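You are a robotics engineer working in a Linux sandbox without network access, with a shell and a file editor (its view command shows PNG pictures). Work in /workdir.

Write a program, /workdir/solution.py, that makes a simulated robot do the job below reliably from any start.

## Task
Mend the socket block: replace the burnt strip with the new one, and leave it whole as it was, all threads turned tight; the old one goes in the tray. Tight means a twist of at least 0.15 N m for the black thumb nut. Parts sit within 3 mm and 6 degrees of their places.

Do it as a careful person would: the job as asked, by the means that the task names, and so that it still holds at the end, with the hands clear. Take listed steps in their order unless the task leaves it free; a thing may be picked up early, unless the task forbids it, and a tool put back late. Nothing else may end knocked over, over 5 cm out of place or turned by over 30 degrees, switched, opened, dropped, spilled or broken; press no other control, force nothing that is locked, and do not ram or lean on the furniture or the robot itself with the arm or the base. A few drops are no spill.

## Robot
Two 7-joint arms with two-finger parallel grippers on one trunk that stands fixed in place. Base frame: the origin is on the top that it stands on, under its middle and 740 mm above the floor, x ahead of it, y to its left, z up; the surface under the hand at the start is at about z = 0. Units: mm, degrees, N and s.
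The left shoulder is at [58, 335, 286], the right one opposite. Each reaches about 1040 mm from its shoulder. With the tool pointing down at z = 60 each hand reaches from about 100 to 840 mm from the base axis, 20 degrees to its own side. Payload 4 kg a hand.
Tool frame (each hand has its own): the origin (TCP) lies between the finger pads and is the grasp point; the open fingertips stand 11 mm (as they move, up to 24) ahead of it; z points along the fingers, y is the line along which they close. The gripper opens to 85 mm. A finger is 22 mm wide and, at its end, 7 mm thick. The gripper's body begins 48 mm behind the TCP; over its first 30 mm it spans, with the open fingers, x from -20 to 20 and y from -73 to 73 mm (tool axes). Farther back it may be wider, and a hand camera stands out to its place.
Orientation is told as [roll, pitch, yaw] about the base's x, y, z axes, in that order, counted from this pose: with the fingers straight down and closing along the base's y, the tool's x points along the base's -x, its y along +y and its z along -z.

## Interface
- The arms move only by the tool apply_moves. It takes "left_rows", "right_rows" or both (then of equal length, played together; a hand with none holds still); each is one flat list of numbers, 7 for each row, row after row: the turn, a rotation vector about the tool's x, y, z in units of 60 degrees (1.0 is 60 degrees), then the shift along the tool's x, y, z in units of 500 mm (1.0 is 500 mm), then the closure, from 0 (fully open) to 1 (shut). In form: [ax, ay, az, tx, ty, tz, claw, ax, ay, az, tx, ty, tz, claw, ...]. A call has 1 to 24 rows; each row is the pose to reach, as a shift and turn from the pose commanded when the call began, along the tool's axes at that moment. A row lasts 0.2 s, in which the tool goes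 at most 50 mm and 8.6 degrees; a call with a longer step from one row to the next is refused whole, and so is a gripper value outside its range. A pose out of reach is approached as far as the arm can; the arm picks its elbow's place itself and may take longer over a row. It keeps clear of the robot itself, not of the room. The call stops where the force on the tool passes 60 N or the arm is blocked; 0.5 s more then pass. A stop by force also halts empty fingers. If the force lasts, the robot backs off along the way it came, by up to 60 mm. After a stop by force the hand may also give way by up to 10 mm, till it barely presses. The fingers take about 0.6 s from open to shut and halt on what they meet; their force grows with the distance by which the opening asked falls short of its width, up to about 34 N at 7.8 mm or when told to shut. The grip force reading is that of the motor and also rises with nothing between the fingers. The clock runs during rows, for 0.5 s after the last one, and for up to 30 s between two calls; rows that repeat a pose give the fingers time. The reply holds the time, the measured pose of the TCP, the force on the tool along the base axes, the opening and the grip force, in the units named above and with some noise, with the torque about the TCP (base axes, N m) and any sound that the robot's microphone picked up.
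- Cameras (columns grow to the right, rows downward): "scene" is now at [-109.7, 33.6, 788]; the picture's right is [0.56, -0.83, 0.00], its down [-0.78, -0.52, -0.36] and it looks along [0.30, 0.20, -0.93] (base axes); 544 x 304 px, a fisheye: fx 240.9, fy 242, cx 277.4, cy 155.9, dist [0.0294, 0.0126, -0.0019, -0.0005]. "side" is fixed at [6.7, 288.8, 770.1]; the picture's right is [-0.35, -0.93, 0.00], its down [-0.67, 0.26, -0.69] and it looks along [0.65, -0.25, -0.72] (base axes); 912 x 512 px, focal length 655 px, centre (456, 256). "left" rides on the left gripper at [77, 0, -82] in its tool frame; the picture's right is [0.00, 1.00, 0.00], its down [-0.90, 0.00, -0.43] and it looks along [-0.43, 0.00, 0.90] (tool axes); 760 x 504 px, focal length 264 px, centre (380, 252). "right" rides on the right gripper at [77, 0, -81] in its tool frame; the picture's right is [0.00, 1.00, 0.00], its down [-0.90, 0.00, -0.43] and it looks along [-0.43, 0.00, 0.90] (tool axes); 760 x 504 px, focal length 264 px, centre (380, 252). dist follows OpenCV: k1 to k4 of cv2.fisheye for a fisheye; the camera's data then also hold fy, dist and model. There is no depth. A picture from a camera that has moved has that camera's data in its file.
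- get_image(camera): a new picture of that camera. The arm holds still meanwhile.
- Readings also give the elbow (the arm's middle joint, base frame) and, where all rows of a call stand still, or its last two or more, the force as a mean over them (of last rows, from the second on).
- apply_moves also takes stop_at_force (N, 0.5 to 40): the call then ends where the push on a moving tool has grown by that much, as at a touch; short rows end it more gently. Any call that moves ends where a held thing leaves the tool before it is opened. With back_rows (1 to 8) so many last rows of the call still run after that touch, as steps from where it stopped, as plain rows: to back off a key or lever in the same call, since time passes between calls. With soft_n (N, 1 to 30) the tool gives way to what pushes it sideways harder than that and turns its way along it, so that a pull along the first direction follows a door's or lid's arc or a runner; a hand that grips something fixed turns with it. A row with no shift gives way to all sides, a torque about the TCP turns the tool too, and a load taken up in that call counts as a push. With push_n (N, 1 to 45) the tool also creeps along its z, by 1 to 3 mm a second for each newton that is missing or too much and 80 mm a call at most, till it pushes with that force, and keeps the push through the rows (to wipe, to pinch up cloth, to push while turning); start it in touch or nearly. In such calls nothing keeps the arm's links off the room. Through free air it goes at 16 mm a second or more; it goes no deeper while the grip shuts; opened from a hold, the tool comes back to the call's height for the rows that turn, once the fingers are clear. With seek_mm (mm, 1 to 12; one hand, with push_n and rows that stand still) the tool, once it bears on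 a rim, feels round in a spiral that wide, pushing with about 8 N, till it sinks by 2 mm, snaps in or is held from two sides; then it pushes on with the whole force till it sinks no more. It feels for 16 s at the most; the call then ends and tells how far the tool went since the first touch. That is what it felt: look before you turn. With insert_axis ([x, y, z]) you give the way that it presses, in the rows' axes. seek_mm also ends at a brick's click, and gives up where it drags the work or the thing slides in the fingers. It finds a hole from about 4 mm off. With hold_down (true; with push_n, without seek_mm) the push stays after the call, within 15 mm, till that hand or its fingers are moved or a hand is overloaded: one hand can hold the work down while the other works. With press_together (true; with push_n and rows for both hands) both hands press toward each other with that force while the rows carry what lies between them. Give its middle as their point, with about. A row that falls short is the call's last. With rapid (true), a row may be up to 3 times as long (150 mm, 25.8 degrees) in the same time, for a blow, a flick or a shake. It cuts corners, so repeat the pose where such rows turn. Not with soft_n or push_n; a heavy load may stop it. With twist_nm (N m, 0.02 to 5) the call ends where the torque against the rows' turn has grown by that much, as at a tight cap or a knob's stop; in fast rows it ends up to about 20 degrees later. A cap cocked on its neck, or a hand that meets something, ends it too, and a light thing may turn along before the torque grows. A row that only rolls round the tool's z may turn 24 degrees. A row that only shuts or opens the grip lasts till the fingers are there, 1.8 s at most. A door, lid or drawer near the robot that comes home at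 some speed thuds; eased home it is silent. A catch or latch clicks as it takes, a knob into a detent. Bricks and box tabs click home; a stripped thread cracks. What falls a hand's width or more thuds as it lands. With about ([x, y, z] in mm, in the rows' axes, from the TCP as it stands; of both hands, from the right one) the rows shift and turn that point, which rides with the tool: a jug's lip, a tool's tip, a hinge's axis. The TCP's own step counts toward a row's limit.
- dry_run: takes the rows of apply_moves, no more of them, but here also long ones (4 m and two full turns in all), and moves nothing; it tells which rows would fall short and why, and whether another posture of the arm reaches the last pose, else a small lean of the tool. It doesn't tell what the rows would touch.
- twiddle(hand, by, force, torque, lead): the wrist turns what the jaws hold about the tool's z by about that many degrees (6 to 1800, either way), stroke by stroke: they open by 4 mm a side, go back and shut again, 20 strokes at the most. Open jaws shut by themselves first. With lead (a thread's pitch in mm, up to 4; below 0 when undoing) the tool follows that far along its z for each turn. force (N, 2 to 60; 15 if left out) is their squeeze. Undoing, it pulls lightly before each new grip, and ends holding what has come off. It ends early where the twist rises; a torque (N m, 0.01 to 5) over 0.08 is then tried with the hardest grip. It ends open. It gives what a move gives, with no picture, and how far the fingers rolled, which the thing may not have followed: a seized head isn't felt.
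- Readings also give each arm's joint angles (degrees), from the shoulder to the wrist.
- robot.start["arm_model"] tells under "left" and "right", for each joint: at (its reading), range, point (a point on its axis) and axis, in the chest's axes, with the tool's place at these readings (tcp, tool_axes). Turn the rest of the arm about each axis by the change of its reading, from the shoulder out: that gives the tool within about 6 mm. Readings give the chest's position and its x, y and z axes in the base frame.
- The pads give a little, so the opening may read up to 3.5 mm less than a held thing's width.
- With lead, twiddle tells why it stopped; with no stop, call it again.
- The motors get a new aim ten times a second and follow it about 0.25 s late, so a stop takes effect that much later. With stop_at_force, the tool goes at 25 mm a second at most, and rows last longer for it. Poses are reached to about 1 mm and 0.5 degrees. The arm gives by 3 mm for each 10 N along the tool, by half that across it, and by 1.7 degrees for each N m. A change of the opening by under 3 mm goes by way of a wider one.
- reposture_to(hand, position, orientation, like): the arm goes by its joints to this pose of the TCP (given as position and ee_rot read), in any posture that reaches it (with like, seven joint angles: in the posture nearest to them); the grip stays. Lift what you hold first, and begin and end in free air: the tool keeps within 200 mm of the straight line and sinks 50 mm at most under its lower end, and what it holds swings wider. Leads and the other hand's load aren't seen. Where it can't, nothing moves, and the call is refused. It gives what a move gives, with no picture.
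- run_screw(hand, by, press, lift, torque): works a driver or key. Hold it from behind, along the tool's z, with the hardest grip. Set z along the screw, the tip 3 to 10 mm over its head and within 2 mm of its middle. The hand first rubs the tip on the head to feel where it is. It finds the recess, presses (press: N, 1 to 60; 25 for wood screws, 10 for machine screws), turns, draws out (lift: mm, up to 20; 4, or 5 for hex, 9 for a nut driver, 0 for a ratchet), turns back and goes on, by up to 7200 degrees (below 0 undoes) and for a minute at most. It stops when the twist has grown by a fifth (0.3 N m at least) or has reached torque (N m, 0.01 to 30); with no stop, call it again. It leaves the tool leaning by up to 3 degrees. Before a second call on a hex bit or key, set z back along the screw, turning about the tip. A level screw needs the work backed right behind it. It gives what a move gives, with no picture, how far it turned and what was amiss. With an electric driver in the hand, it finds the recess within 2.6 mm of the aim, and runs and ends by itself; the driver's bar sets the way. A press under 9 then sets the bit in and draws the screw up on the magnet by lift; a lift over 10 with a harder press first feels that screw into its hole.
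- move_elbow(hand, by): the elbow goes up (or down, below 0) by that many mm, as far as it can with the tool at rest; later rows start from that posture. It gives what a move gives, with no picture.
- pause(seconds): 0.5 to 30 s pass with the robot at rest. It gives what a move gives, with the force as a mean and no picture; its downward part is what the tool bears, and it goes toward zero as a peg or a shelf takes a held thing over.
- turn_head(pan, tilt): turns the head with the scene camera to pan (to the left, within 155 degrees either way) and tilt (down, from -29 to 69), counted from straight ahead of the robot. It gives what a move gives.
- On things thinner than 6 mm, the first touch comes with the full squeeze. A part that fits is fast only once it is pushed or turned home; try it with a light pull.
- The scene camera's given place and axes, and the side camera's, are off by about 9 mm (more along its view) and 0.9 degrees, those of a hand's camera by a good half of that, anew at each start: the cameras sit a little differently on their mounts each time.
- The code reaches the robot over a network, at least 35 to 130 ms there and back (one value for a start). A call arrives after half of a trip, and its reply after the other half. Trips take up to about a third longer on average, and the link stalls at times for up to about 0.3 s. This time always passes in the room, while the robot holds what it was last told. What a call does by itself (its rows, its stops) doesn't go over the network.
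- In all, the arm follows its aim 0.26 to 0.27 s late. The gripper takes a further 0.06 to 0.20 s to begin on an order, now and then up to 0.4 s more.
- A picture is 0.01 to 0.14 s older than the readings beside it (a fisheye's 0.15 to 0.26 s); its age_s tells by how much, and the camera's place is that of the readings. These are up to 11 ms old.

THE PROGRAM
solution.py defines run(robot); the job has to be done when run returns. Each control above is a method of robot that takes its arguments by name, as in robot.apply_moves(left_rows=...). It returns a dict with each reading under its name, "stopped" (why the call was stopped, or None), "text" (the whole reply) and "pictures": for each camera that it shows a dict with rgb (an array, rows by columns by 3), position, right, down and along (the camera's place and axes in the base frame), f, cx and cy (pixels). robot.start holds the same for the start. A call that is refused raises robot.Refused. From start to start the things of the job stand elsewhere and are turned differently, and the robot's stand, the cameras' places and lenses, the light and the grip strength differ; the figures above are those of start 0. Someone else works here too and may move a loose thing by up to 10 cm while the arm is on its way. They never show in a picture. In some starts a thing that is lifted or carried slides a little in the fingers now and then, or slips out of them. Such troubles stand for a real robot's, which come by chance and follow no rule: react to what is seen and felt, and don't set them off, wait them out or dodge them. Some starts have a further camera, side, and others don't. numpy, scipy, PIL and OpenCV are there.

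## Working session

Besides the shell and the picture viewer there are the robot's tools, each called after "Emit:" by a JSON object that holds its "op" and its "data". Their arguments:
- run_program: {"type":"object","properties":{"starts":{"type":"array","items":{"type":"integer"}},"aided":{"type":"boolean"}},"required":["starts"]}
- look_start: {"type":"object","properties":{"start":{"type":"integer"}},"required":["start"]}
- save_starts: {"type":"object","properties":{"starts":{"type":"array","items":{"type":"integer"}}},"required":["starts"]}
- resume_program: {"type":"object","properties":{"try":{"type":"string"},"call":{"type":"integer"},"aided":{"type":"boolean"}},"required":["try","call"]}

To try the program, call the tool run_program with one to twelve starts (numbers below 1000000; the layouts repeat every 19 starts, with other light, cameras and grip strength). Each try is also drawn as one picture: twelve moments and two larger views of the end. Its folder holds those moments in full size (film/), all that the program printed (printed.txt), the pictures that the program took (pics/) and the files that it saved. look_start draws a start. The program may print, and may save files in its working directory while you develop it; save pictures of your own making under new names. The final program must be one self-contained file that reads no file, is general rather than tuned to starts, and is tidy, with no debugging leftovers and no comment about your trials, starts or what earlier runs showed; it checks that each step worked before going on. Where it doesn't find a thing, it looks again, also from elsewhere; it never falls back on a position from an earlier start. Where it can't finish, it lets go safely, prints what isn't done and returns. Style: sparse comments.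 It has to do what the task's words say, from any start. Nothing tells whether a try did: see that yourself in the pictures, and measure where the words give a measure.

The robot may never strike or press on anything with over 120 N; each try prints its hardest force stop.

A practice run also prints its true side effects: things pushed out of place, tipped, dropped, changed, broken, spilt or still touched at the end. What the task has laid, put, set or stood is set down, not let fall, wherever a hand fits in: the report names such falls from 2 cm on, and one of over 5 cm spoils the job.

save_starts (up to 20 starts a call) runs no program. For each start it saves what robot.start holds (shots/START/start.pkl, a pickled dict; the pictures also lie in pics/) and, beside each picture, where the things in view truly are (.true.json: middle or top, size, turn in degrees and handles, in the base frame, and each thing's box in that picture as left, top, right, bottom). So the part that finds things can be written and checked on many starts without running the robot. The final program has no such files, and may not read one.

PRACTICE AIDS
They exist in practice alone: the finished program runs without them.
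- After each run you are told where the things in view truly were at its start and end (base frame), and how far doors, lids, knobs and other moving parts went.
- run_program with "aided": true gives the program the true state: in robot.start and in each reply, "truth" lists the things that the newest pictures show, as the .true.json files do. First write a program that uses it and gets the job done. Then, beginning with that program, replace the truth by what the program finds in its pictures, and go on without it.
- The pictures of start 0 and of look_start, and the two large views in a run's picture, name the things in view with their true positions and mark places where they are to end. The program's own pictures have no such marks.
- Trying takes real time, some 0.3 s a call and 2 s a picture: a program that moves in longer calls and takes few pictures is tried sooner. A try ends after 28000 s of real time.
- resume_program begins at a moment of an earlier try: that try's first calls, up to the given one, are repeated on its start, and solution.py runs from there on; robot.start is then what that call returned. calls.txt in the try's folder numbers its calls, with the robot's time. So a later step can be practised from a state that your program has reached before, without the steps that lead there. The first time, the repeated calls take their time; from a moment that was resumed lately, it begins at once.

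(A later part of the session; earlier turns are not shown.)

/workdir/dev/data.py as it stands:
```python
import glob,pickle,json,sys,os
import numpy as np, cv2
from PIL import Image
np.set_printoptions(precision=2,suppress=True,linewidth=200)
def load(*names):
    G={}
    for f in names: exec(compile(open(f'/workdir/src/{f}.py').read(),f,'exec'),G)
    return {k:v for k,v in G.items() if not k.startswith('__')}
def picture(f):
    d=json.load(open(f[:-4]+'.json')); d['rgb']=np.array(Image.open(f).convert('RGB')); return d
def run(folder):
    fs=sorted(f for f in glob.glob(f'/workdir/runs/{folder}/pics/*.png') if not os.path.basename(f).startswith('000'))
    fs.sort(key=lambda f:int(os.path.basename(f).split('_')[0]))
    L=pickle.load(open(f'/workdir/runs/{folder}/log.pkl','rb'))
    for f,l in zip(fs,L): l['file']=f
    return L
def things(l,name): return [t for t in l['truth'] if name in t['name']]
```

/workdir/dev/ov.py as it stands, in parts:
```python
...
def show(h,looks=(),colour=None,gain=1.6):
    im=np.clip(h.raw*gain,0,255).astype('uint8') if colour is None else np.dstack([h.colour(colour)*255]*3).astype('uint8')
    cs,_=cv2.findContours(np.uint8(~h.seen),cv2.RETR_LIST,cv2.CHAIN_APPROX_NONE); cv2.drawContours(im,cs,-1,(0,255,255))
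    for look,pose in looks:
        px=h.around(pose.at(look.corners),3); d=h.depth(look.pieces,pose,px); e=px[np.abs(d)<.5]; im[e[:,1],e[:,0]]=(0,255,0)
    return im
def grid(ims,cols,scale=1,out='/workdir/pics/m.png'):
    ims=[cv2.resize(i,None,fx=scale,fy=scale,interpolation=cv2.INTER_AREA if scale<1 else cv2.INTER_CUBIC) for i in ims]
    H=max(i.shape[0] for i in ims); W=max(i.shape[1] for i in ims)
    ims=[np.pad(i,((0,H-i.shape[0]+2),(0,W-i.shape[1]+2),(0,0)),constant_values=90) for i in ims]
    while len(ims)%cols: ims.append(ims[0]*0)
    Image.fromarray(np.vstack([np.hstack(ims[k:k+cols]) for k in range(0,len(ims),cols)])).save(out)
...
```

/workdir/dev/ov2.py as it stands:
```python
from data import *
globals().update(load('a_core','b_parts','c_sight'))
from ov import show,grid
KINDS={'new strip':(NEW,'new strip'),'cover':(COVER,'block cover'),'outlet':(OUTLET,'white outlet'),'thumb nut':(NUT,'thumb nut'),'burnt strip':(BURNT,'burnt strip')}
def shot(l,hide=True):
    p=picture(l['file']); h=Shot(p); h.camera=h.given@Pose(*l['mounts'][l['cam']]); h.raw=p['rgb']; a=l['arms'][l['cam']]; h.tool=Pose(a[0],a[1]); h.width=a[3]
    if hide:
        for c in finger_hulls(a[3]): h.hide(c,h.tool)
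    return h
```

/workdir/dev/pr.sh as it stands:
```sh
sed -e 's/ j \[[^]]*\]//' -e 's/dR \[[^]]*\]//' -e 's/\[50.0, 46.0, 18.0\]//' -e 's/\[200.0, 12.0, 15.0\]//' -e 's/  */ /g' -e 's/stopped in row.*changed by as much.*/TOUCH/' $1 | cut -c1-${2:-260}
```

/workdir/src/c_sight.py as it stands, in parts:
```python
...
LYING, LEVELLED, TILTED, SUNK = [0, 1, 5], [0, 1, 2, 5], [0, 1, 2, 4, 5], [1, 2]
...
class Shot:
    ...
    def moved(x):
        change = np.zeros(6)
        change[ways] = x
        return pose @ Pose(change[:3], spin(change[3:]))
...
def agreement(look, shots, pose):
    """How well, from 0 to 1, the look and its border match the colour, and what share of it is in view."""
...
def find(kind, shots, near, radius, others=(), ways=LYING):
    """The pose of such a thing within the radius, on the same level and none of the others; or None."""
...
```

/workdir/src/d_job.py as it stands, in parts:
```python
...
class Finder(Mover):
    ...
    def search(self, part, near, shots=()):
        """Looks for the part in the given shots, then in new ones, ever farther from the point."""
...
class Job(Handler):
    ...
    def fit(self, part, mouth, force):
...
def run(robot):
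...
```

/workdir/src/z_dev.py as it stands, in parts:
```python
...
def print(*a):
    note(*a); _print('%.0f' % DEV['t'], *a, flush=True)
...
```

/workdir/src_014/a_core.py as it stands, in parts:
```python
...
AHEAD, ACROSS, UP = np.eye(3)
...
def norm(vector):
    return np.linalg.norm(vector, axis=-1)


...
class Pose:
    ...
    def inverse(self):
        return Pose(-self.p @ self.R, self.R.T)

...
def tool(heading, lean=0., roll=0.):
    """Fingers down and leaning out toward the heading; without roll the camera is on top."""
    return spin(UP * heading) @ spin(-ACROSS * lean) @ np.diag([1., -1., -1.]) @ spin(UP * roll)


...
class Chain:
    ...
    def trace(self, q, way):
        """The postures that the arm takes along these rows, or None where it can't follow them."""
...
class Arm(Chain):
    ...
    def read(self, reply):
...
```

View /workdir/runs/016_start73/film.png

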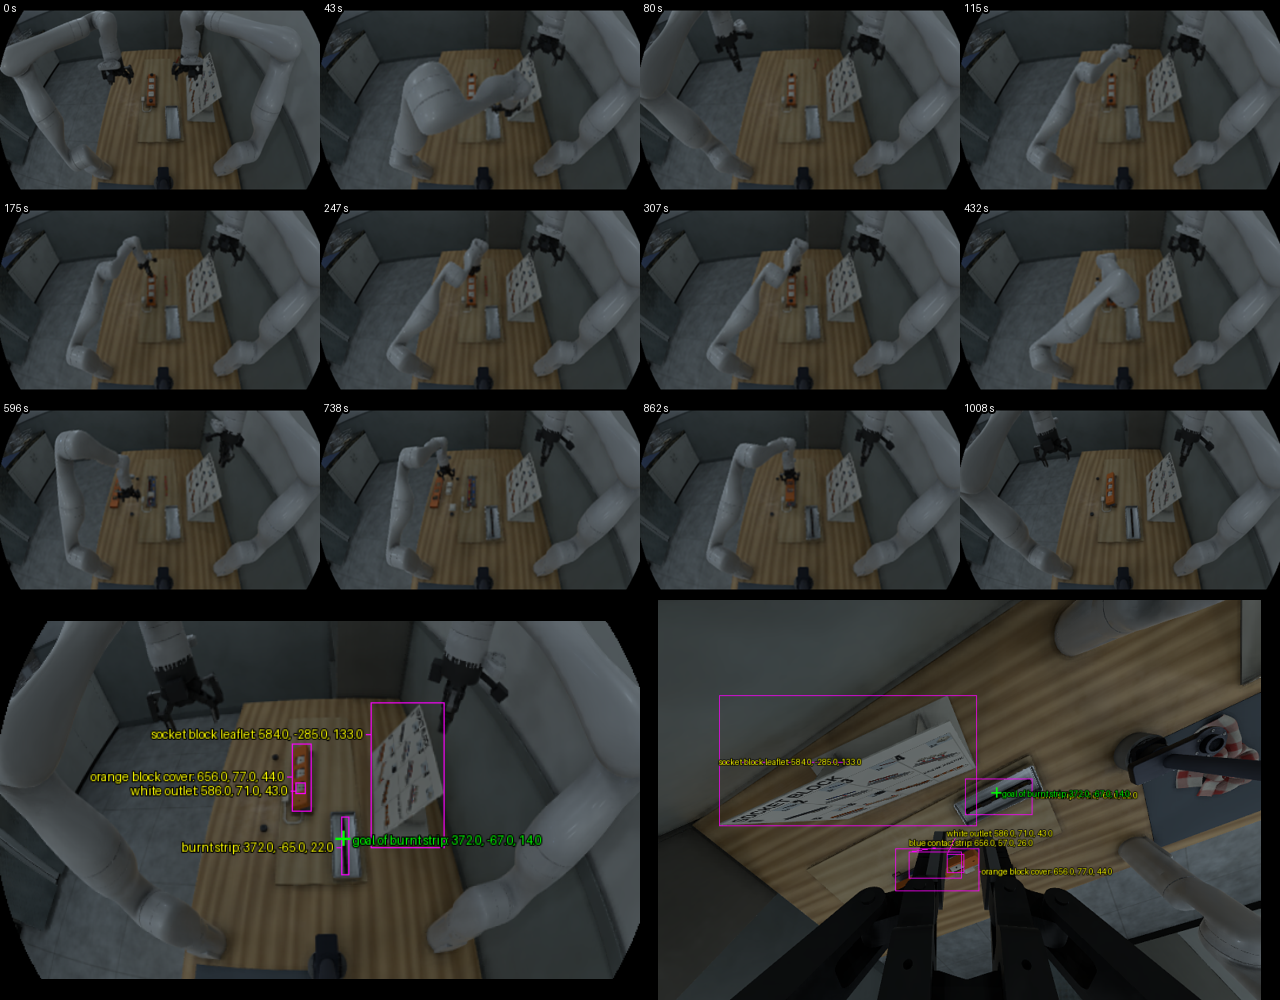

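```bash
cd /workdir && awk '/==== fit cover/{f=1} f' runs/016_start73/trace.txt | grep -v "^   aim\|confirm" | cut -c1-175 | sed -n 1,110p | sed -E 's/ l put_in<lower<fit//; s/stopped in row/STOP/; s/\(left hand\).*//'
```

```text
## 841 ==== fit cover cpu 51
521 842.8 l travel<view<check_block  p[635.4, 72.9, 154.2] w84.6 g0 f[0.2, -0.2, -0.9] tq[-0.01, 0.02, 0.01]  
522 picture 68 ['view', 'check_block', 'fit']
## 843   block [656.   72.2   0.4] -0.11
523 845.2 l travel<view<look_at  p[630.9, 341.6, 160.5] w84.6 g0 f[1.0, 0.2, 0.0] tq[0.03, -0.01, -0.04]  
524 picture 69 ['view', 'look_at', 'locate', 'fit']
## 845   located cover [ -2.1 269.5   0. ] 0.10 tilt 0.0 err [0.5 0.8 0.4] yaw 0.0 truetilt 0
525 846.7 l travel<reach_for<take  p[650.5, 343.9, 73.3] w78.0 g0 f[0.3, -0.1, 0.1] tq[-0.01, 0.0, 0.01]  
526 847.7 l settle<reach_for<take  p[652.3, 344.0, 46.8] w78.0 g0 f[0.3, 0.5, 0.4] tq[0.0, -0.01, -0.01]  
527 848.5 l settle<reach_for<take  p[654.1, 341.1, 47.4] w78.0 g0 f[-0.5, 0.0, -0.3] tq[0.0, -0.03, 0.0]  
528 picture 70 ['reach_for', 'take', 'fit']
529 850.1 l descend<reach_for<take {'stop_at_force': 8} p[654.8, 341.5, 29.3] w78.0 g0 f[0.4, 0.3, -0.4] tq[-0.01, 0.02, 0.0]  
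530 852.1 l grip<close_on<take  p[654.8, 341.5, 29.3] w58.2 g36 f[-0.21, 0.14, 0.29] tq[0.05, -0.1, -0.01]  
531 854.1 l comes_free<carry<put_in  p[655.9, 340.1, 34.8] w58.2 g37 f[-0.03, 0.19, -0.71] tq[-0.01, 0.01, 0.03]  
   held cover err [-0.4 -0.1 -0.1] yaw 0.1 truetilt 0
532 856.3 l carry<put_in<lower  p[653.9, 341.6, 94.7] w58.2 g37 f[-0.8, -0.7, -1.8] tq[0.0, 0.02, 0.02]  
   held cover err [-0.4 -0.6  0.8] yaw 0.1 truetilt 0
533 859.1 l carry<put_in<lower  p[657.1, 75.5, 94.5] w58.2 g36 f[-0.6, 0.2, -2.0] tq[-0.04, -0.04, 0.01]  
   held cover err [-0.2 -0.6  0.6] yaw 0.1 truetilt 0
534 picture 71 ['check_hold', 'check', 'put_in', 'lower']
## 859   hold cover err [-0.2  0.4 -0.4] yaw 0.1 truetilt 0 changed [0. 0. 0.] [0. 0. 0.]
535 860.5 l settle<put_in<lower  p[657.2, 74.1, 95.1] w58.2 g37 f[0.1, -0.8, -1.3] tq[0.05, -0.01, 0.0]  
   held cover err [-0.1 -0.1  0.2] yaw 0.1 truetilt 0
536 861.3 l settle<put_in<lower  p[655.6, 72.2, 94.0] w58.2 g37 f[0.3, 0.0, -0.9] tq[0.02, 0.0, -0.04]  
   held cover err [0.3 0.1 0.1] yaw 0.1 truetilt 0
537 862.1 l settle<put_in<lower  p[655.8, 72.6, 94.7] w58.2 g36 f[-0.2, -0.6, -0.7] tq[0.01, -0.01, -0.01]  
   held cover err [-0.5  0.4 -0.2] yaw -0.4 truetilt 0
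538 864.3 {'stop_at_force': 5} p[657.4, 71.4, 65.7] w58.2 g37 f[0.3, -1.5, -0.9] tq[0.01, 0.03, 0.01]  
   held cover err [ 0.1  0.3 -0.2] yaw 0.1 truetilt 0
539 865.1 l settle<put_in<lower  p[657.1, 72.6, 66.5] w58.2 g36 f[0.6, -0.8, 0.0] tq[0.0, 0.01, -0.04]  
   held cover err [-0.2 -0.6  0.6] yaw 0.1 truetilt 0
540 865.9 l settle<put_in<lower  p[655.1, 72.9, 65.3] w58.2 g36 f[-0.3, -0.1, -0.5] tq[0.01, -0.03, -0.01]  
   held cover err [-0.2 -0.2  0.4] yaw 0.1 truetilt 0
541 866.8 l settle<put_in<lower  p[655.3, 73.0, 65.1] w58.2 g36 f[0.3, -0.1, -0.6] tq[-0.02, 0.0, 0.01]  
   held cover err [-0.  -0.1  0.2] yaw -0.4 truetilt 0
542 867.6 l settle<put_in<lower  p[657.4, 71.5, 66.7] w58.2 g36 f[-0.9, -0.4, -0.6] tq[-0.01, -0.03, -0.03]  
   held cover err [ 0.1 -0.7 -0.2] yaw 0.1 truetilt 0
543 868.4 l settle<put_in<lower  p[656.6, 72.6, 66.2] w58.2 g36 f[0.0, -1.0, -1.0] tq[0.03, 0.01, 0.0]  
   held cover err [ 0.3 -0.5  0.3] yaw -0.4 truetilt 0
544 870.3 {'stop_at_force': 5} p[656.0, 72.7, 60.2] w58.2 g36 f[0.2, -1.8, -0.9] tq[-0.03, 0.03, -0.05] STOP 6 
   held cover err [-0.4 -0.5  0.3] yaw 0.5 truetilt 1
545 871.3 l settle<put_in<lower  p[657.2, 74.1, 66.2] w58.2 g37 f[0.7, -1.0, -1.0] tq[-0.02, 0.0, -0.02]  
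   held cover err [ 0.  -0.1  0.3] yaw 0.2 truetilt 1
546 872.2 l settle<put_in<lower  p[656.7, 73.2, 64.8] w58.2 g36 f[-0.4, 0.5, -1.3] tq[0.04, -0.04, 0.0]  
   held cover err [ 0.4  0.2 -0.1] yaw 0.2 truetilt 1
547 873.0 l settle<put_in<lower  p[656.3, 73.4, 65.6] w58.2 g36 f[-0.8, -0.1, -1.0] tq[-0.01, -0.02, 0.0]  
   held cover err [-0.1  0.3  0.7] yaw -0.3 truetilt 1
548 875.3 {'stop_at_force': 5} p[655.2, 72.1, 56.8] w58.2 g36 f[-0.7, -3.1, -1.2] tq[-0.03, 0.0, 0.08] STOP 8 
   held cover err [-0.2 -0.2 -0.1] yaw -0.1 truetilt 2
## 875   heard pop ['put_in', 'lower', 'fit']
549 876.7 l settle<put_in<lower  p[656.7, 72.8, 66.4] w58.2 g37 f[-0.6, -0.5, -1.7] tq[0.02, -0.02, 0.0]  
   held cover err [ 0.4 -0.2 -0.5] yaw -0.1 truetilt 2
550 877.5 l settle<put_in<lower  p[656.1, 70.9, 65.4] w58.2 g36 f[0.4, -0.3, -0.8] tq[0.0, 0.01, -0.01]  
   held cover err [-0.2 -0.3  0.5] yaw -0.1 truetilt 2
551 878.3 l settle<put_in<lower  p[656.2, 70.9, 65.3] w58.2 g37 f[-0.2, -0.4, -0.8] tq[-0.03, -0.02, -0.02]  
   held cover err [-0.2 -0.3  0.4] yaw -0.1 truetilt 2
552 879.1 l settle<put_in<lower  p[656.1, 70.9, 65.9] w58.2 g36 f[0.2, 0.0, -1.4] tq[-0.01, 0.0, 0.02]  
   held cover err [-0.2 -0.3 -0. ] yaw -0.1 truetilt 2
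553 880.0 l settle<put_in<lower  p[656.8, 72.3, 65.1] w58.2 g37 f[-1.1, 1.1, -0.4] tq[0.01, 0.03, 0.0]  
   held cover err [-0.5  0.1  0.2] yaw -0.1 truetilt 2
554 881.7 {'stop_at_force': 5} p[656.8, 71.9, 60.2] w58.2 g36 f[-2.3, -0.6, -0.7] tq[-0.03, 0.02, 0.02] STOP 6 
   held cover err [ 0.5 -0.2  0.3] yaw -0.1 truetilt 2
555 882.7 l settle<put_in<lower  p[656.3, 73.1, 65.4] w58.2 g37 f[-1.0, -0.6, -1.2] tq[0.06, -0.01, 0.01]  pop
   held cover err [-0.1 -0.1  0.5] yaw -0.3 truetilt 2
## 883   heard pop ['settle', 'put_in', 'lower']
556 883.5 l settle<put_in<lower  p[654.8, 72.3, 66.5] w58.2 g36 f[0.0, 0.4, -0.3] tq[0.01, -0.02, 0.02]  
   held cover err [0.5 0.2 0.6] yaw -0.3 truetilt 2
557 884.3 l settle<put_in<lower  p[655.8, 72.0, 65.8] w58.2 g37 f[0.8, -0.6, -1.7] tq[-0.01, 0.01, 0.02]  
   held cover err [ 0.5 -0.2 -0.1] yaw 0.2 truetilt 2
558 885.1 l settle<put_in<lower  p[654.6, 72.2, 67.4] w58.2 g37 f[-0.2, 0.2, -1.2] tq[-0.04, 0.0, 0.02]  
   held cover err [0.3 0.  0.5] yaw -0.3 truetilt 2
559 885.9 l settle<put_in<lower  p[654.9, 73.1, 64.4] w58.2 g37 f[0.7, 1.2, -1.5] tq[-0.01, 0.02, -0.03]  
   held cover err [-0.4 -0.1  0.5] yaw -0.3 truetilt 2
560 888.6 {'stop_at_force': 5} p[656.6, 71.3, 51.3] w58.2 g37 f[-0.7, 0.1, -0.8] tq[0.03, -0.09, -0.01] STOP 10 
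   held cover err [0.3 0.2 0.4] yaw 0.3 truetilt 2
561 890.0 l settle<put_in<lower  p[657.1, 72.8, 64.8] w58.2 g36 f[-2.6, -0.7, -1.3] tq[0.0, 0.11, -0.08]  
   held cover err [-0.3 -0.3 -0.1] yaw -0.4 truetilt 2
562 891.6 l settle<put_in<lower  p[657.8, 72.0, 66.4] w58.2 g37 f[-0.3, 0.4, -0.2] tq[-0.02, -0.03, -0.01]  
   held cover err [ 0.5 -0.1  0.5] yaw 0.1 truetilt 1
563 893.2 l settle<put_in<lower  p[656.9, 72.2, 66.0] w58.2 g37 f[-0.5, -0.5, -1.2] tq[0.01, -0.01, 0.02]  
   held cover err [-0.5  0.1  0.1] yaw -0.4 truetilt 2
564 894.8 l settle<put_in<lower  p[657.8, 73.1, 65.7] w58.2 g37 f[-0.3, 1.0, 1.3] tq[-0.01, -0.19, 0.01]  
   held cover err [-0.4 -0.2 -0.2] yaw 0.1 truetilt 1
565 896.4 l settle<put_in<lower  p[656.3, 72.3, 65.8] w58.2 g37 f[1.2, -0.5, -0.3] tq[-0.03, 0.01, 0.01]  
   held cover err [-0.2  0.2 -0.1] yaw -0.4 truetilt 2
566 898.2 {'stop_at_force': 5} p[656.7, 71.3, 58.7] w58.2 g37 f[-0.8, 0.5, 0.4] tq[-0.03, 0.01, -0.05] STOP 6 
   held cover err [-0.7  0.2 -0.2] yaw 0.1 truetilt 2
567 899.2 l settle<put_in<lower  p[656.6, 73.7, 65.7] w58.2 g36 f[-0.7, -1.9, -0.7] tq[-0.03, 0.05, -0.27]  
   held cover err [ 0.2 -0.4 -0.2] yaw 0.5 truetilt 2
568 900.0 l settle<put_in<lower  p[656.6, 73.9, 66.2] w58.2 g37 f[-0.4, -2.4, -0.9] tq[-0.03, -0.01, -0.34]  
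   held cover err [ 0.2 -0.2  0.3] yaw 0.4 truetilt 2
569 900.9 l settle<put_in<lower  p[656.6, 75.1, 65.9] w58.2 g37 f[-0.3, -3.0, 0.1] tq[-0.08, -0.11, -0.17]  pop
   held cover err [ 0.4 -0.1 -0. ] yaw 0.2 truetilt 1
## 901   heard pop ['settle', 'put_in', 'lower']
570 901.7 l settle<put_in<lower  p[657.3, 74.9, 66.7] w58.2 g37 f[-0.2, -1.3, 0.0] tq[-0.09, -0.13, -0.11]  
   held cover err [ 0.  -0.2 -0.2] yaw 0.1 truetilt 2
571 902.6 l settle<put_in<lower  p[655.5, 75.0, 66.0] w58.2 g37 f[0.7, -1.7, 0.1] tq[0.01, -0.37, -0.08]  
   held cover err [ 0.3 -0.1  0.1] yaw 0.0 truetilt 1
572 904.2 {'stop_at_force': 5} p[656.4, 74.8, 63.3] w58.2 g37 f[-0.6, -0.8, 0.8] tq[0.02, -0.21, -0.02] STOP 5 
   held cover err [0.2 0.6 0.4] yaw 0.1 truetilt 1
## 904   heard snap ['put_in', 'lower', 'fit']
## 904   seat [ 0.   2.4 16. ]
573 906.2 l grip<let_go<fit  p[655.1, 75.9, 62.4] w78.4 g0 f[-0.1, 0.01, 0.19] tq[0.02, -0.04, 0.02]  
574 907.4 l back_off<let_go<fit  p[656.5, 77.1, 108.2] w78.4 g0 f[-0.3, -0.7, -0.4] tq[0.0, -0.02, -0.01]  
575 908.6 l grip<view<look_at  p[656.6, 77.0, 108.1] w85.3 g0 f[-0.1, 0.12, -0.15] tq[0.03, 0.0, 0.04]  
576 909.9 l travel<view<look_at  p[638.8, 74.9, 196.7] w85.3 g0 f[0.1, -0.3, 0.3] tq[0.0, 0.01, -0.02]  
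577 picture 72 ['view', 'look_at', 'study', 'locate']
578 911.3 l travel<view<look_at  p[637.9, 14.0, 196.5] w85.3 g0 f[1.1, 1.1, -0.3] tq[0.0, 0.0, -0.02]  
579 picture 73 ['view', 'look_at', 'study', 'locate']
## 911   study cover True [ 0.1 -0.2 31.5] 0.00 tilt 0.3 err [ 0.1  1.1 -1.1] yaw -0.1 truetilt 23
```

```bash
cd /workdir && cat > dev/u4.py <<'E'
import numpy as np,glob,re
np.set_printoptions(precision=2,suppress=True,linewidth=200)
for f in sorted(glob.glob('runs/016_*/trace.txt')):
    lines=open(f).read().split('\n'); rows=[]; last=''
    for l in lines:
        if re.match(r'\d+ [\d.]+ [lr] ',l): last=l
        if l.startswith('   aim left'): rows.append(([float(v) for v in l.split()[2:]],last))
    A=np.array([r[0] for r in rows]); tag=np.array(['settle' in r[1] for r in rows]); grip=np.array([' grip<' in r[1] for r in rows])
    mv=A[:,6:9]-A[:,:3]; eb=A[:,3:6]-A[:,:3]; ea=A[:,9:12]-A[:,6:9]; n=np.linalg.norm(mv,axis=1)
    small=tag&(n<4)
    X=np.c_[eb[small].ravel(),mv[small].ravel()]; y=ea[small].ravel(); c=np.linalg.lstsq(X,y,rcond=None)[0]
    print(f[5:16],'small',small.sum(),'std',ea[small].std(0),'mean',ea[small].mean(0),'corr(eb)',np.corrcoef(eb[small].ravel(),y)[0,1].round(2),'fit eb,mv',c,'res',(y-X@c).std().round(2),
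      '| big',ea[n>20].std(0),'| grip: change',(ea-eb)[grip].std(0),'err',ea[grip].std(0))
E
python3 dev/u4.py; for f in runs/014_start*/ runs/016_start*/; do echo $f $(awk '/==== fit cover/{f=1} /==== (fit_nut|press)/{f=0} f' $f/trace.txt | grep -E "stop_at_force': 5" | grep "stopped in" | sed -E 's/.*p\[[^,]*,[^,]*, ([0-9.]*)\].*/\1/' | tr '\n' ' ') "| strip" $(awk '/==== fit new/{f=1} /==== fit outlet/{f=0} f' $f/trace.txt | grep -E "stop_at_force': 5" | grep "stopped in" | sed -E 's/.*p\[[^,]*,[^,]*, ([0-9.]*)\].*/\1/' | tr '\n' ' ') "| seeks" $(grep -c "seek_mm" $f/trace.txt); done
```

```text
016_start58 small 71 std [1.06 0.81 0.81] mean [0.05 0.18 0.14] corr(eb) 0.83 fit eb,mv [0.87 0.19] res 0.48 | big [1.14 1.   0.99] | grip: change [0.4  0.63 0.54] err [0.51 0.71 0.54]
016_start61 small 65 std [0.65 0.6  0.63] mean [-0.36  0.19  0.01] corr(eb) 0.74 fit eb,mv [0.72 0.18] res 0.44 | big [0.96 0.96 0.86] | grip: change [0.4  0.47 0.6 ] err [0.56 0.83 0.75]
016_start63 small 78 std [0.65 0.75 0.94] mean [-0.31  0.64 -0.01] corr(eb) 0.8 fit eb,mv [0.87 0.21] res 0.51 | big [0.87 1.15 1.47] | grip: change [0.54 0.51 0.54] err [0.88 0.84 1.83]
016_start65 small 55 std [0.45 0.55 0.48] mean [-0.21  0.51  0.22] corr(eb) 0.66 fit eb,mv [0.67 0.08] res 0.43 | big [0.63 0.73 0.72] | grip: change [0.34 0.44 0.51] err [0.46 0.71 0.69]
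016_start70 small 74 std [0.68 0.73 0.76] mean [-0.65 -0.4   0.26] corr(eb) 0.73 fit eb,mv [0.76 0.1 ] res 0.55 | big [1.03 0.99 0.87] | grip: change [0.3  0.75 0.57] err [0.52 0.79 0.78]
016_start73 small 95 std [1.03 0.92 0.83] mean [-0.23  0.37  0.18] corr(eb) 0.79 fit eb,mv [0.76 0.07] res 0.59 | big [1.72 1.46 1.37] | grip: change [0.44 0.43 0.61] err [0.72 0.85 1.1 ]
runs/014_start40/ 47.8 | strip 51.8 | seeks 1
runs/014_start41/ 45.4 | strip 48.8 | seeks 2
runs/014_start53/ 47.3 | strip 49.3 | seeks 0
runs/014_start56/ 46.5 | strip 49.8 | seeks 0
runs/016_start58/ 47.1 | strip 53.0 | seeks 1
runs/016_start61/ 45.1 | strip 49.2 | seeks 0
runs/016_start63/ 47.2 | strip 52.1 | seeks 3
runs/016_start65/ 47.3 | strip | seeks 0
runs/016_start70/ 45.5 | strip 50.5 | seeks 0
runs/016_start73/ 60.2 56.8 60.2 51.3 58.7 63.3 | strip 50.2 | seeks 0
```

```bash
cd /workdir && grep "^##" runs/016_start63/trace.txt | grep -v "block \[" | cut -c1-150 | awk '$2>50 && $2<110 || $2>735 && $2<800 || $2>880 && $2<1600'; grep -A14 "==== press_outlets" runs/016_start63/trace.txt | grep -v "^   aim" | tail -14 | cut -c1-200
```

```text
## 52   fetch left [914.8  46.3  38.2] -38.86 lean 45.00 48.56 to [801.8 -15.   38.2]
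## 66 Setback: the new strip is no longer where it was.
## 85   study new strip True [318.3 -66.9  10. ] 120.50 tilt 0.0 err [-0.4  1.2 -0. ] yaw 0.7 truetilt 0
## 85   located new strip [318.3 -66.9  10. ] 120.50 tilt 0.0 err [-0.4  1.2 -0. ] yaw 0.7 truetilt 0
## 90   fetch left [942.9  46.3  36.7] -39.29 lean 53.00 48.56 to [765.2 -12.3  36.7]
## 740   study outlet True [70.4 -0.3 34. ] -0.20 tilt 0.0 err [-0.2  1.2  0.5] yaw -0.0 truetilt 0
## 740   located outlet [70.4 -0.3 34. ] -0.20 tilt 0.0 err [-0.2  1.2  0.5] yaw -0.0 truetilt 0
## 740 ==== fit outlet cpu 45
## 744   located outlet [  1. 129.   0.] 0.10 tilt 0.0 err [-0.1  1.4  0.5] yaw 0.3 truetilt 0
## 755   seat [  1.  129.   13.8]
## 755 Setback: the outlet slipped out of the fingers.
## 764   study outlet True [ -3.5 135.7   0. ] -1.20 tilt 0.0 err [-0.7  0.9  0.5] yaw -0.1 truetilt 0
## 764   located outlet [ -3.5 135.7   0. ] -1.20 tilt 0.0 err [-0.7  0.9  0.5] yaw -0.1 truetilt 0
## 778   hold outlet err [ 0.3 -0.   0.5] yaw 0.1 truetilt 1 changed [0. 0. 0.] [0. 0. 0.]
## 788   heard snap ['put_in', 'lower', 'fit']
## 788   seat [ 0.6 -0.6 -0.5]
## 794   study outlet True [ 0.3 -0.  34. ] 0.70 tilt 0.0 err [0.5 1.2 0.5] yaw 0.8 truetilt 0
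## 794   located outlet [ 0.3 -0.  34. ] 0.70 tilt 0.0 err [0.5 1.2 0.5] yaw 0.8 truetilt 0
## 794 ==== fit outlet cpu 47
## 797   located outlet [-69.2 128.5   0. ] 0.10 tilt 0.0 err [-0.2  0.8  0.5] yaw 0.3 truetilt 0
## 884   hold thumb nut err [ 0.6 -0.2  0.1] yaw 7.1 truetilt 1 changed [0. 0. 0.] [0. 0. 0.]
## 911   seek None [523.2, 72.1, 72.8] ['the left tool went since the first touch: [-1.0, 0.3, -0.2]']
## 911   seat [-0.6  0.4 -0.6]
## 965   heard pop ['turn_to', 'screw_on', 'fit_nut']
## 990   twist 0.05 heading -74 24.20
## 1066   twist 0.36 heading -26 23.90
## 1076   study thumb nut True [-133.6    1.8   40.9] 2.40 tilt 0.0 err [-0.6  0.5 -0.1] yaw 5.6 truetilt 0
## 1076   located thumb nut [-133.6    1.8   40.9] 2.40 tilt 0.0 err [-0.6  0.5 -0.1] yaw 5.6 truetilt 0
## 1076 Setback: a thumb nut is tight before it is down.
## 1081   located thumb nut [-131.4    0.5   40.9] 1.20 tilt 0.0 err [-0.4  0.4 -0.1] yaw 4.1 truetilt 0
## 1198   hold thumb nut err [-0.3  0.1  0. ] yaw 7.1 truetilt 0 changed [0. 0. 0.] [0. 0. 0.]
## 1213   seek stopped in row 3 (left hand): it sank and bears again, or is held from two sides; the commanded pose is now the measured one [519.3, 72
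## 1213   seat [-3.2 -0.2 -0.4]
## 1341   twist 0.37 heading -38 23.80
## 1354   study thumb nut True [-131.2    0.9   42. ] 7.10 tilt 0.0 err [-0.2  0.8  1. ] yaw 7.0 truetilt 0
## 1354   located thumb nut [-131.2    0.9   42. ] 7.10 tilt 0.0 err [-0.2  0.8  1. ] yaw 7.0 truetilt 0
## 1354 ==== fit_nut thumb nut cpu 53
## 1358   located thumb nut [130.3 120.4   0. ] -57.20 tilt 0.0 err [ 0.5  1.1 -0. ] yaw -5.3 truetilt 0
## 1370   hold thumb nut err [ 1.   0.6 -0. ] yaw -4.3 truetilt 0 changed [0. 0. 0.] [0. 0. 0.]
## 1384   seek stopped in row 3 (left hand): it sank and bears again, or is held from two sides; the commanded pose is now the measured one [778.8, 73
## 1384   seat [ 1.3 -0.6 -0.2]
## 1579   twist 0.38 heading -1 24.60
## 1587   study thumb nut True [131.3   0.4  42. ] -4.30 tilt 0.0 err [0.3 0.2 1. ] yaw 2.6 truetilt 0
## 1587   located thumb nut [131.3   0.4  42. ] -4.30 tilt 0.0 err [0.3 0.2 1. ] yaw 2.6 truetilt 0
## 1587 ==== press_outlets  cpu 55
## 1595 Setback: the fingers did not find an outlet.
## 868   located thumb nut [-129.1  129.2    0. ] -137.60 tilt 0.0 err [ 0.5  1.  -0. ] yaw 4.6 truetilt 0
541 870.5 l travel<reach_for<take  p[526.2, 201.8, 70.4] w40.7 g0 f[0.1, 0.5, 0.1] tq[-0.01, 0.02, -0.01]  
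542 871.5 l settle<reach_for<take  p[526.0, 201.5, 42.4] w40.7 g0 f[-0.1, -0.3, 1.0] tq[0.01, 0.01, 0.01]  
--
## 1587 ==== press_outlets  cpu 55
907 1588.3 l travel<view<check_block  p[633.2, 71.1, 154.3] w85.0 g0 f[0.8, -1.1, -0.3] tq[-0.01, 0.02, -0.02]  
908 picture 92 ['view', 'check_block', 'press_outlets']
   confirm socket block ['find', 'check_block', 'press_outlets'] ways[0, 1, 5] moved [0.6 0.7 0. ] sure 0.95
## 1588   block [653.6  73.7   0.5] -0.13
909 1590.5 l grip<press_outlets  p[633.6, 70.8, 154.1] w0.0 g26 f[0.09, -0.05, -0.02] tq[0.01, 0.0, 0.02]  
910 1592.4 l travel<press_outlets  p[725.1, 72.4, 90.0] w0.0 g26 f[-0.4, -0.2, -0.3] tq[-0.03, 0.02, -0.02]  
911 1595.3 l press_outlets {'stop_at_force': 12} p[723.9, 72.7, 75.4] w0.0 g27 f[-1.5, 0.6, 8.9] tq[-0.02, 0.08, 0.01]  
## 1595 Setback: the fingers did not find an outlet.
912 1596.7 l grip<recover  p[723.8, 73.0, 75.9] w10.0 g0 f[-0.2, 0.41, 0.59] tq[-0.03, 0.01, -0.02]  
```

```bash
cd /workdir && awk '$2>=883 && $2<=992 || /^   held/ && f {f=1; print; next} {if ($1 ~ /^[0-9]+$/ && $2>992) exit}' runs/016_start63/trace.txt | grep -v "^   aim\|confirm\|picture" | awk '!/held thumb/ || NR<24' | cut -c1-190 | sed -E 's/<lower<fit_nut//; s/stopped in row/STOP/; s/\(left hand\).*//; s/<screw_on<fit_nut//' | grep -v "tighten" | head -70
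```

```text
(no output)
```

```bash
cd /workdir && echo 63; awk '$1 ~ /^[0-9]+$/ && $2>=748 && $2<=760 {f=1} $1 ~ /^[0-9]+$/ && $2>760 {exit} f' runs/016_start63/trace.txt | grep -v "^   aim\|confirm" | cut -c1-190; echo 61;  awk '$1 ~ /^[0-9]+$/ && $2>=68 && $2<=95 {f=1} $1 ~ /^[0-9]+$/ && $2>95 {exit} f' runs/016_start61/trace.txt | grep -v "^   aim\|confirm" | cut -c1-190; echo; for f in runs/016_start*/; do echo $f; grep -E "hold .*changed" $f/trace.txt | grep -v "changed \[0. 0. 0.\] \[0. 0. 0.\]"; grep -E "^## .* touch" $f/trace.txt | awk '{printf "%s ", $4}'; echo; grep -E "^## .* twist" $f/trace.txt | awk '{printf "%s ", $4}'; echo; done
```

```text
63
61

runs/016_start58/
-0.01 0.20 -0.57 -0.10 0.70 0.40 1.10 0.10 stopped 
0.39 0.37 
runs/016_start61/
## 1031   hold thumb nut err [ 1.6  0.8 -1.7] yaw 1.4 truetilt 0 changed [-2.7  0.   7.5] [0. 0. 0.]
0.85 -1.70 -0.07 -0.10 0.40 0.30 0.30 0.11 
0.05 0.37 0.35 
runs/016_start63/
## 693   hold new strip err [-0.6 -0.1  2.2] yaw 0.4 truetilt 2 changed [-0.1 -0.   1.1] [ 0.  -1.8 -0. ]
-0.22 0.09 -0.20 0.03 -0.00 0.70 0.50 0.10 0.30 None stopped stopped 
0.05 0.36 0.37 0.38 
runs/016_start65/
## 637   hold new strip err [-1.  -0.3  1. ] yaw 0.3 truetilt 0 changed [-0.3  0.   2.5] [-0.   0.9 -0. ]
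## 950   hold thumb nut err [-0.1  0.6 -0.1] yaw -4.8 truetilt 0 changed [-1.7 -0.   4.7] [0. 0. 0.]
0.24 0.00 -0.17 0.30 0.70 0.40 0.50 -2.38 
0.35 0.36 
runs/016_start70/
## 631   hold new strip err [ 0.  -0.5 -0.6] yaw 0.3 truetilt 0 changed [-0.4  0.   2.5] [-0.  -1.3  0. ]
## 971   hold thumb nut err [ 0.6  0.2 -0.6] yaw -5.3 truetilt 0 changed [-2.6 -0.   7.1] [0. 0. 0.]
2.36 -0.00 -1.27 -0.30 0.50 0.51 0.40 0.00 
0.36 0.36 
runs/016_start73/
-2.01 0.10 -0.07 -0.20 0.40 0.60 0.50 0.10 
```

```bash
cd /workdir && cat > dev/tr.py <<'E'
import sys,re
f,a,b=sys.argv[1],float(sys.argv[2]),float(sys.argv[3]); skip=sys.argv[4] if len(sys.argv)>4 else 'XXX'; t=0; out=[]
for l in open(f'/workdir/runs/{f}/trace.txt'):
    l=l.rstrip(); m=re.match(r'\d+ ([\d.]+) [lr] ',l)
    if m: t=float(m[1])
    if not a<=t<=b or l.startswith('   aim') or re.search(skip,l): continue
    l=re.sub(r'stopped in row (\d+) \(\w+ hand\): (.{0,28})[^;]*;[^;]*?( pop| snap)?$',r'STOP\1 \2\3',l); l=l.replace("'stop_at_force'",'F').replace(', ',' ').replace('np.float64','')
    if l.startswith('   held') and out: out[-1]+=' H'+l[l.find('err')+3:].replace('truetilt','t').replace('yaw','y')
    else: out.append(l)
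print('\n'.join(o[:210] for o in out))
E
python3 dev/tr.py 016_start63 884 992 "tighten|confirm"; echo; python3 dev/tr.py 016_start63 749 760; echo; python3 dev/tr.py 016_start61 68 95
```

```text
553 884.5 l carry<put_in<lower  p[523.5 72.8 89.5] w23.9 g37 f[0.3 0.5 0.1] tq[0.02 0.05 0.02] H [-0.4 -0.2  0.1] y 7.1 t 1
554 picture 78 ['check_hold' 'check' 'put_in' 'lower']
## 884   hold thumb nut err [ 0.6 -0.2  0.1] yaw 7.1 truetilt 1 changed [0. 0. 0.] [0. 0. 0.]
555 885.5 l settle<put_in<lower  p[523.1 73.2 88.9] w23.9 g37 f[-0.3 -0.4 -0.1] tq[-0.05 -0.02 0.0] H [0.2 0.2 0.5] y 7.2 t 1
556 886.3 l settle<put_in<lower  p[523.6 71.4 89.7] w23.9 g37 f[-0.6 -0.5 0.0] tq[-0.01 0.01 0.0] H [-0.2  0.5  0.3] y 7.2 t 2
557 887.4 l put_in<lower<fit_nut {F: 3} p[524.5 71.1 82.3] w23.9 g36 f[0.8 -0.4 -0.3] tq[-0.01 0.0 0.03] H [-0.3  0.2 -0.1] y 7.2 t 2
558 888.2 l settle<put_in<lower  p[523.1 72.0 82.3] w23.9 g37 f[-0.5 -1.2 0.6] tq[0.05 -0.06 0.02] H [-0.7  0.1 -0.1] y 7.1 t 1
559 889.0 l settle<put_in<lower  p[524.1 72.3 81.7] w23.9 g37 f[-0.4 0.5 -1.1] tq[-0.01 -0.02 0.01] H [0.2 0.3 0.3] y 7.2 t 1
560 890.0 l settle<put_in<lower  p[523.1 71.1 83.2] w23.9 g37 f[0.2 -1.0 0.2] tq[0.04 -0.06 0.02] H [-0.7  0.3 -0.2] y 7.2 t 2
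561 890.8 l settle<put_in<lower  p[524.2 71.5 80.4] w23.9 g37 f[-0.1 0.3 -0.2] tq[-0.02 0.0 0.04] H [-0.5  0.5 -0. ] y 7.2 t 2
562 891.6 l settle<put_in<lower  p[524.1 72.4 83.0] w23.9 g37 f[0.8 -0.1 -0.5] tq[-0.01 0.04 0.0] H [0.2 0.4 0.6] y 7.2 t 1
563 893.1 l put_in<lower<fit_nut {F: 3} p[524.8 71.7 78.7] w23.9 g37 f[0.6 -0.5 -0.3] tq[0.01 -0.01 -0.01] STOP4 the force on the tool change H [-0.1 -0.1  0.3] y 7.2 t 2
564 910.6 l put_in<lower<fit_nut {'seek_mm': 3 'push_n': 10} p[523.2 72.1 72.8] w23.9 g37 f[0.0 -0.19 7.45] tq[-0.06 0.01 0.01] H [-0.6  0.   0.4] y -7.4 t 0
## 911   seek None [523.2 72.1 72.8] ['the left tool went since the first touch: [-1.0 0.3 -0.2]']
## 911   seat [-0.6  0.4 -0.6]
565 911.4 l turn_to<screw_on<fit_nut  p[523.2 72.0 72.9] w23.9 g37 f[4.5 -1.1 5.2] tq[-0.26 -0.07 0.02]
566 914.3 l turn_to<screw_on<fit_nut {'twist_nm': 0.12} p[523.9 71.7 72.3] w23.9 g37 f[6.0 -3.8 5.2] tq[-0.07 -0.07 0.02]
567 915.7 l grip<regrip<screw_on  p[523.9 71.7 72.3] w39.9 g0 f[0.01 0.16 -0.2] tq[0.01 0.02 0.01]
568 916.6 l turn_to<regrip<screw_on  p[521.3 73.6 68.6] w39.9 g0 f[0.1 -0.4 -0.2] tq[0.02 -0.01 0.0]
569 922.1 l turn_to<regrip<screw_on  p[520.5 73.7 68.3] w39.9 g0 f[-0.2 0.6 -0.5] tq[0.01 0.02 -0.02]
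570 923.4 l grip<regrip<screw_on  p[521.5 75.1 68.6] w25.5 g36 f[1.6 0.81 0.35] tq[0.01 -0.04 0.0]
571 928.1 l turn_to<screw_on<fit_nut {'twist_nm': 0.12} p[517.5 72.4 67.7] w25.5 g37 f[-4.0 -2.8 -0.1] tq[0.02 0.0 0.01]
572 929.7 l grip<regrip<screw_on  p[517.4 72.4 67.6] w40.2 g0 f[0.27 0.0 -0.02] tq[-0.02 0.02 0.02]
573 931.4 l turn_to<regrip<screw_on  p[521.5 73.2 67.6] w40.2 g0 f[-0.7 -0.1 -0.6] tq[0.03 0.0 0.01]
574 936.3 l turn_to<regrip<screw_on  p[520.6 73.5 67.8] w40.2 g0 f[-0.1 0.3 -0.3] tq[0.01 -0.02 0.02]
575 937.5 l grip<regrip<screw_on  p[520.6 73.6 67.8] w25.6 g37 f[-0.15 0.03 0.12] tq[0.05 -0.01 0.06]
576 942.3 l turn_to<screw_on<fit_nut {'twist_nm': 0.12} p[519.3 72.7 67.6] w25.6 g37 f[-1.2 -3.6 -0.2] tq[-0.08 -0.09 -0.01]
577 943.3 l grip<regrip<screw_on  p[520.5 74.0 67.7] w40.3 g0 f[-0.33 -0.95 -0.32] tq[-0.03 -0.01 0.0]
578 944.2 l turn_to<regrip<screw_on  p[520.2 73.8 67.7] w40.3 g0 f[-0.2 0.3 -0.4] tq[0.05 0.01 0.02]
579 949.1 l turn_to<regrip<screw_on  p[520.8 74.3 66.8] w40.3 g0 f[1.5 -0.1 0.1] tq[0.01 0.04 0.03]
580 950.3 l grip<regrip<screw_on  p[520.3 74.1 66.8] w24.4 g36 f[-0.09 -0.02 0.31] tq[-0.02 -0.02 -0.03]
581 955.3 l turn_to<screw_on<fit_nut {'twist_nm': 0.12} p[519.8 72.6 66.1] w23.8 g37 f[-2.6 -2.6 0.0] tq[-0.22 -0.17 0.0]
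582 956.3 l grip<regrip<screw_on  p[520.9 72.9 66.8] w39.7 g0 f[-0.8 -0.21 -0.44] tq[0.0 0.0 -0.02]
583 957.1 l turn_to<regrip<screw_on  p[520.6 72.8 65.6] w39.7 g0 f[-0.2 0.0 -0.3] tq[-0.01 0.01 0.01]
584 962.1 l turn_to<regrip<screw_on  p[520.4 73.1 65.7] w39.8 g0 f[0.1 -0.7 0.0] tq[-0.03 -0.02 0.01]
585 963.3 l grip<regrip<screw_on  p[520.5 73.2 66.1] w25.5 g36 f[0.02 -0.19 0.56] tq[0.01 0.01 0.04]
586 964.6 l turn_to<screw_on<fit_nut {'twist_nm': 0.12} p[520.5 73.8 66.1] w25.5 g37 f[-0.4 -0.8 0.9] tq[-0.09 0.02 -0.01] STOP3 the torque grew by the amoun pop
## 965   heard pop ['turn_to' 'screw_on' 'fit_nut']
## 990   twist 0.05 heading -74 24.20
614 992.0 l grip<regrip<screw_on  p[522.2 68.5 69.8] w39.9 g0 f[-0.24 -0.53 -0.08] tq[-0.02 -0.04 0.01]

430 749.7 l descend<reach_for<take {F: 8} p[656.2 201.3 31.3] w56.6 g0 f[0.6 -0.3 0.6] tq[0.01 0.0 0.01]
431 751.4 l grip<close_on<take  p[656.3 201.3 31.6] w37.9 g37 f[0.02 -0.09 0.41] tq[-0.03 -0.02 0.0]
432 753.3 l comes_free<carry<put_in  p[657.2 201.4 36.2] w37.9 g37 f[0.07 -0.09 -0.37] tq[-0.01 0.0 0.0] H [0.7 0.4 0.1] y 0.1 t 0
433 755.1 l carry<put_in<lower  p[656.3 201.4 79.4] w23.0 g3 f[-0.4 0.7 -0.3] tq[0.01 -0.01 0.0] H [ 3.8 -5.7 48.3] y 2.1 t 1
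## 755   seat [  1.  129.   13.8]
## 755 Setback: the outlet slipped out of the fingers.
434 756.4 l grip<let_go<recover  p[656.3 201.5 79.1] w55.9 g0 f[-0.22 -0.09 -0.28] tq[0.02 -0.01 -0.03]
435 757.6 l back_off<let_go<recover  p[657.1 201.4 124.7] w55.9 g0 f[-0.4 0.3 -0.3] tq[-0.01 0.03 0.0]
436 758.5 r travel<rest<recover  p[388.3 -258.9 477.3] w19.9 g0 f[-0.2 0.0 0.1] tq[-0.01 -0.02 0.0]
437 759.7 l grip<view<check_block  p[656.9 201.3 124.2] w85.0 g0 f[-0.25 0.01 -0.02] tq[0.01 -0.01 0.03]

30 68.1 l travel<reach_for<fetch_strip  p[848.7 114.0 89.0] w48.5 g0 f[-0.09 0.48 0.04] tq[0.03 -0.03 0.01]
31 69.1 l settle<reach_for<fetch_strip  p[852.6 106.0 58.4] w48.5 g0 f[-0.2 -0.4 0.1] tq[0.0 0.0 -0.02]
32 69.9 l settle<reach_for<fetch_strip  p[853.1 107.5 59.7] w48.5 g0 f[-0.4 -1.0 0.3] tq[0.04 0.0 0.0]
33 70.7 l settle<reach_for<fetch_strip  p[853.5 106.4 60.0] w48.5 g0 f[-0.4 -0.1 -0.1] tq[0.04 0.0 0.05]
34 picture 12 ['reach_for' 'fetch_strip' 'lay_out']
   confirm new strip ['confirmed' 'reach_for' 'fetch_strip'] ways[0 1 5] moved [-0.  -1.2  0. ] sure 0.96
35 72.6 l descend<reach_for<fetch_strip {F: 8} p[856.9 101.4 39.7] w48.5 g0 f[-0.7 -0.9 -0.9] tq[0.0 0.0 0.04]
36 74.0 l grip<close_on<fetch_strip  p[857.5 101.7 41.5] w12.2 g43 f[0.16 0.0 0.97] tq[-0.01 0.03 0.02]
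37 76.2 l comes_free<carry<set_down  p[857.1 101.3 44.8] w12.2 g43 f[0.23 0.17 -0.66] tq[0.01 0.02 0.01] H [-0.6 -2.1 -2.2] y -1.5 t 2
38 77.0 l carry<set_down<fetch_strip  p[858.1 101.5 52.9] w12.2 g43 f[0.8 0.9 -0.6] tq[0.03 0.02 0.01] H [ 0.3 -1.9 -2.2] y -1.5 t 2
39 79.1 l carry<set_down<fetch_strip  p[856.6 -19.6 52.3] w0.2 g31 f[-1.1 -1.0 0.2] tq[0.03 -0.03 0.05] STOP6 the held thing left the tool H [ -0.1 -98.    8.3] y -1.4 t 0
## 79 Setback: stopped in row 6 (left hand): the held thing left the tool.
40 80.3 l grip<let_go<recover  p[857.4 -18.7 52.0] w30.2 g0 f[-0.03 -0.22 -0.03] tq[0.02 -0.01 -0.01]
41 81.7 l back_off<let_go<recover  p[856.6 -18.5 97.3] w30.2 g0 f[0.5 -0.1 0.6] tq[-0.02 0.0 -0.01]
42 82.7 l grip<recover  p[856.6 -18.3 97.4] w39.9 g0 f[0.06 -0.46 0.17] tq[0.01 0.03 0.0]
43 84.0 l back_off<recover  p[856.2 -19.4 142.3] w39.9 g0 f[0.6 -0.8 0.8] tq[-0.02 0.01 -0.03]
44 84.8 r travel<rest<recover  p[382.9 -260.3 482.6] w85.5 g0 f[0.3 0.9 0.4] tq[0.0 -0.03 0.05]
45 86.1 l grip<view<look_at  p[856.4 -19.1 142.4] w85.3 g0 f[-0.09 0.01 0.01] tq[0.0 0.0 0.0]
46 87.1 l travel<view<look_at  p[856.4 -19.1 142.4] w85.3 g0 f[0.01 0.24 0.14] tq[0.02 0.02 0.02]
47 93.2 l swing<travel<view  p[827.2 -71.8 149.7] w85.3 g0 f[-0.3 0.5 -0.6] tq[-0.01 0.03 0.06]
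48 94.0 l travel<view<look_at  p[827.1 -71.8 149.5] w85.3 g0 f[-0.34 -0.18 -0.14] tq[0.01 0.03 0.02]
49 picture 13 ['view' 'look_at' 'study' 'locate']
   confirm new strip ['find' 'study' 'locate'] ways[0 1 2 4 5] moved [  7.3   2.  -50. ] sure 0.00
   confirm new strip ['find' 'study' 'locate'] ways[0 1 2 4 5] moved [  2.4  18.7 -27.7] sure 0.79
```

```bash
cd /workdir/dev && cat > u5.py <<'E'
from ov2 import *
ims=[]
for s in sys.argv[1:]:
    L=run(s)
    for i,l in enumerate(L):
        if 'check_hold' not in l['tag'] or l['held'][0]!='thumb nut' or 'set_down' in l['tag']: continue
        K,n=KINDS[l['held'][0]]; h=shot(l); P=h.tool@Pose(*l['held'][1:]); out=''
        for looks in (K.marks,K.looks):
          for z in (0,-7):
            F=fit(looks,[h],P.moved(UP*z),SUNK); out+=' | %s %s'%((P.inverse()@F).p[1:].round(1),np.round([agreement(k,[h],F)[0] for k in K.looks],2))
        print(s,i,out)
        ims+=[show(h,[(K.looks[0],P)],gain=2.2)[255:355,330:430],show(h,(),'slate')[255:355,330:430],show(h,(),'black')[255:355,330:430]]
grid(ims,9,1.8)
E
python3 u5.py 016_start58 016_start61 016_start63 016_start65 016_start70
```

```text
016_start58 67  | [-0.7  0. ] [0.99 0.96] | [-0.6  0.1] [0.99 0.96] | [-0.9 -0. ] [0.98 0.97] | [-0.9  0. ] [0.98 0.97]
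016_start58 73  | [0.3 0.7] [0.9  0.95] | [0.3 0.8] [0.9  0.95] | [0.2 1.1] [0.9  0.95] | [0.2 1.1] [0.9  0.95]
016_start61 75  | [ 0.  -0.1] [0.98 0.96] | [ 0.  -0.1] [0.98 0.96] | [-0.2  0. ] [0.97 0.97] | [-0.2  0. ] [0.97 0.97]
016_start61 81  | [-2.4 -8.2] [0.92 0.91] | [-2.4 -8. ] [0.92 0.91] | [-1.9 -5.2] [0.91 0.96] | [-1.9 -5.1] [0.91 0.96]
016_start63 78  | [-0.1  0.5] [0.98 0.94] | [-0.1  0.6] [0.98 0.94] | [-0.5  0.4] [0.98 0.96] | [-0.5  0.4] [0.98 0.96]
016_start63 83  | [-1.3 -0.5] [0.98 0.95] | [-1.3 -0.5] [0.98 0.95] | [-1.4 -0.3] [0.98 0.97] | [-1.4 -0.3] [0.98 0.97]
016_start63 89  | [-0.3  0.4] [0.93 0.95] | [-0.3  0.5] [0.93 0.95] | [-0.3  1.2] [0.93 0.96] | [-0.3  1.2] [0.93 0.96]
016_start65 67  | [1.3 1.7] [0.99 0.9 ] | [1.3 1.6] [0.99 0.9 ] | [0.8 1.4] [0.98 0.92] | [0.7 1.3] [0.98 0.92]
016_start65 73  | [-1.7 -5. ] [0.91 0.93] | [-1.7 -5. ] [0.91 0.93] | [-1.3 -2.5] [0.9  0.95] | [-1.3 -2.5] [0.9  0.95]
016_start70 67  | [0.5 1.3] [0.99 0.94] | [0.5 1.3] [0.99 0.94] | [0.2 1.2] [0.99 0.96] | [0.2 1.2] [0.99 0.96]
016_start70 73  | [-2.4 -7.6] [0.89 0.9 ] | [-2.4 -7.6] [0.89 0.9 ] | [-1.8 -4.6] [0.89 0.96] | [-1.8 -4.6] [0.89 0.96]
```

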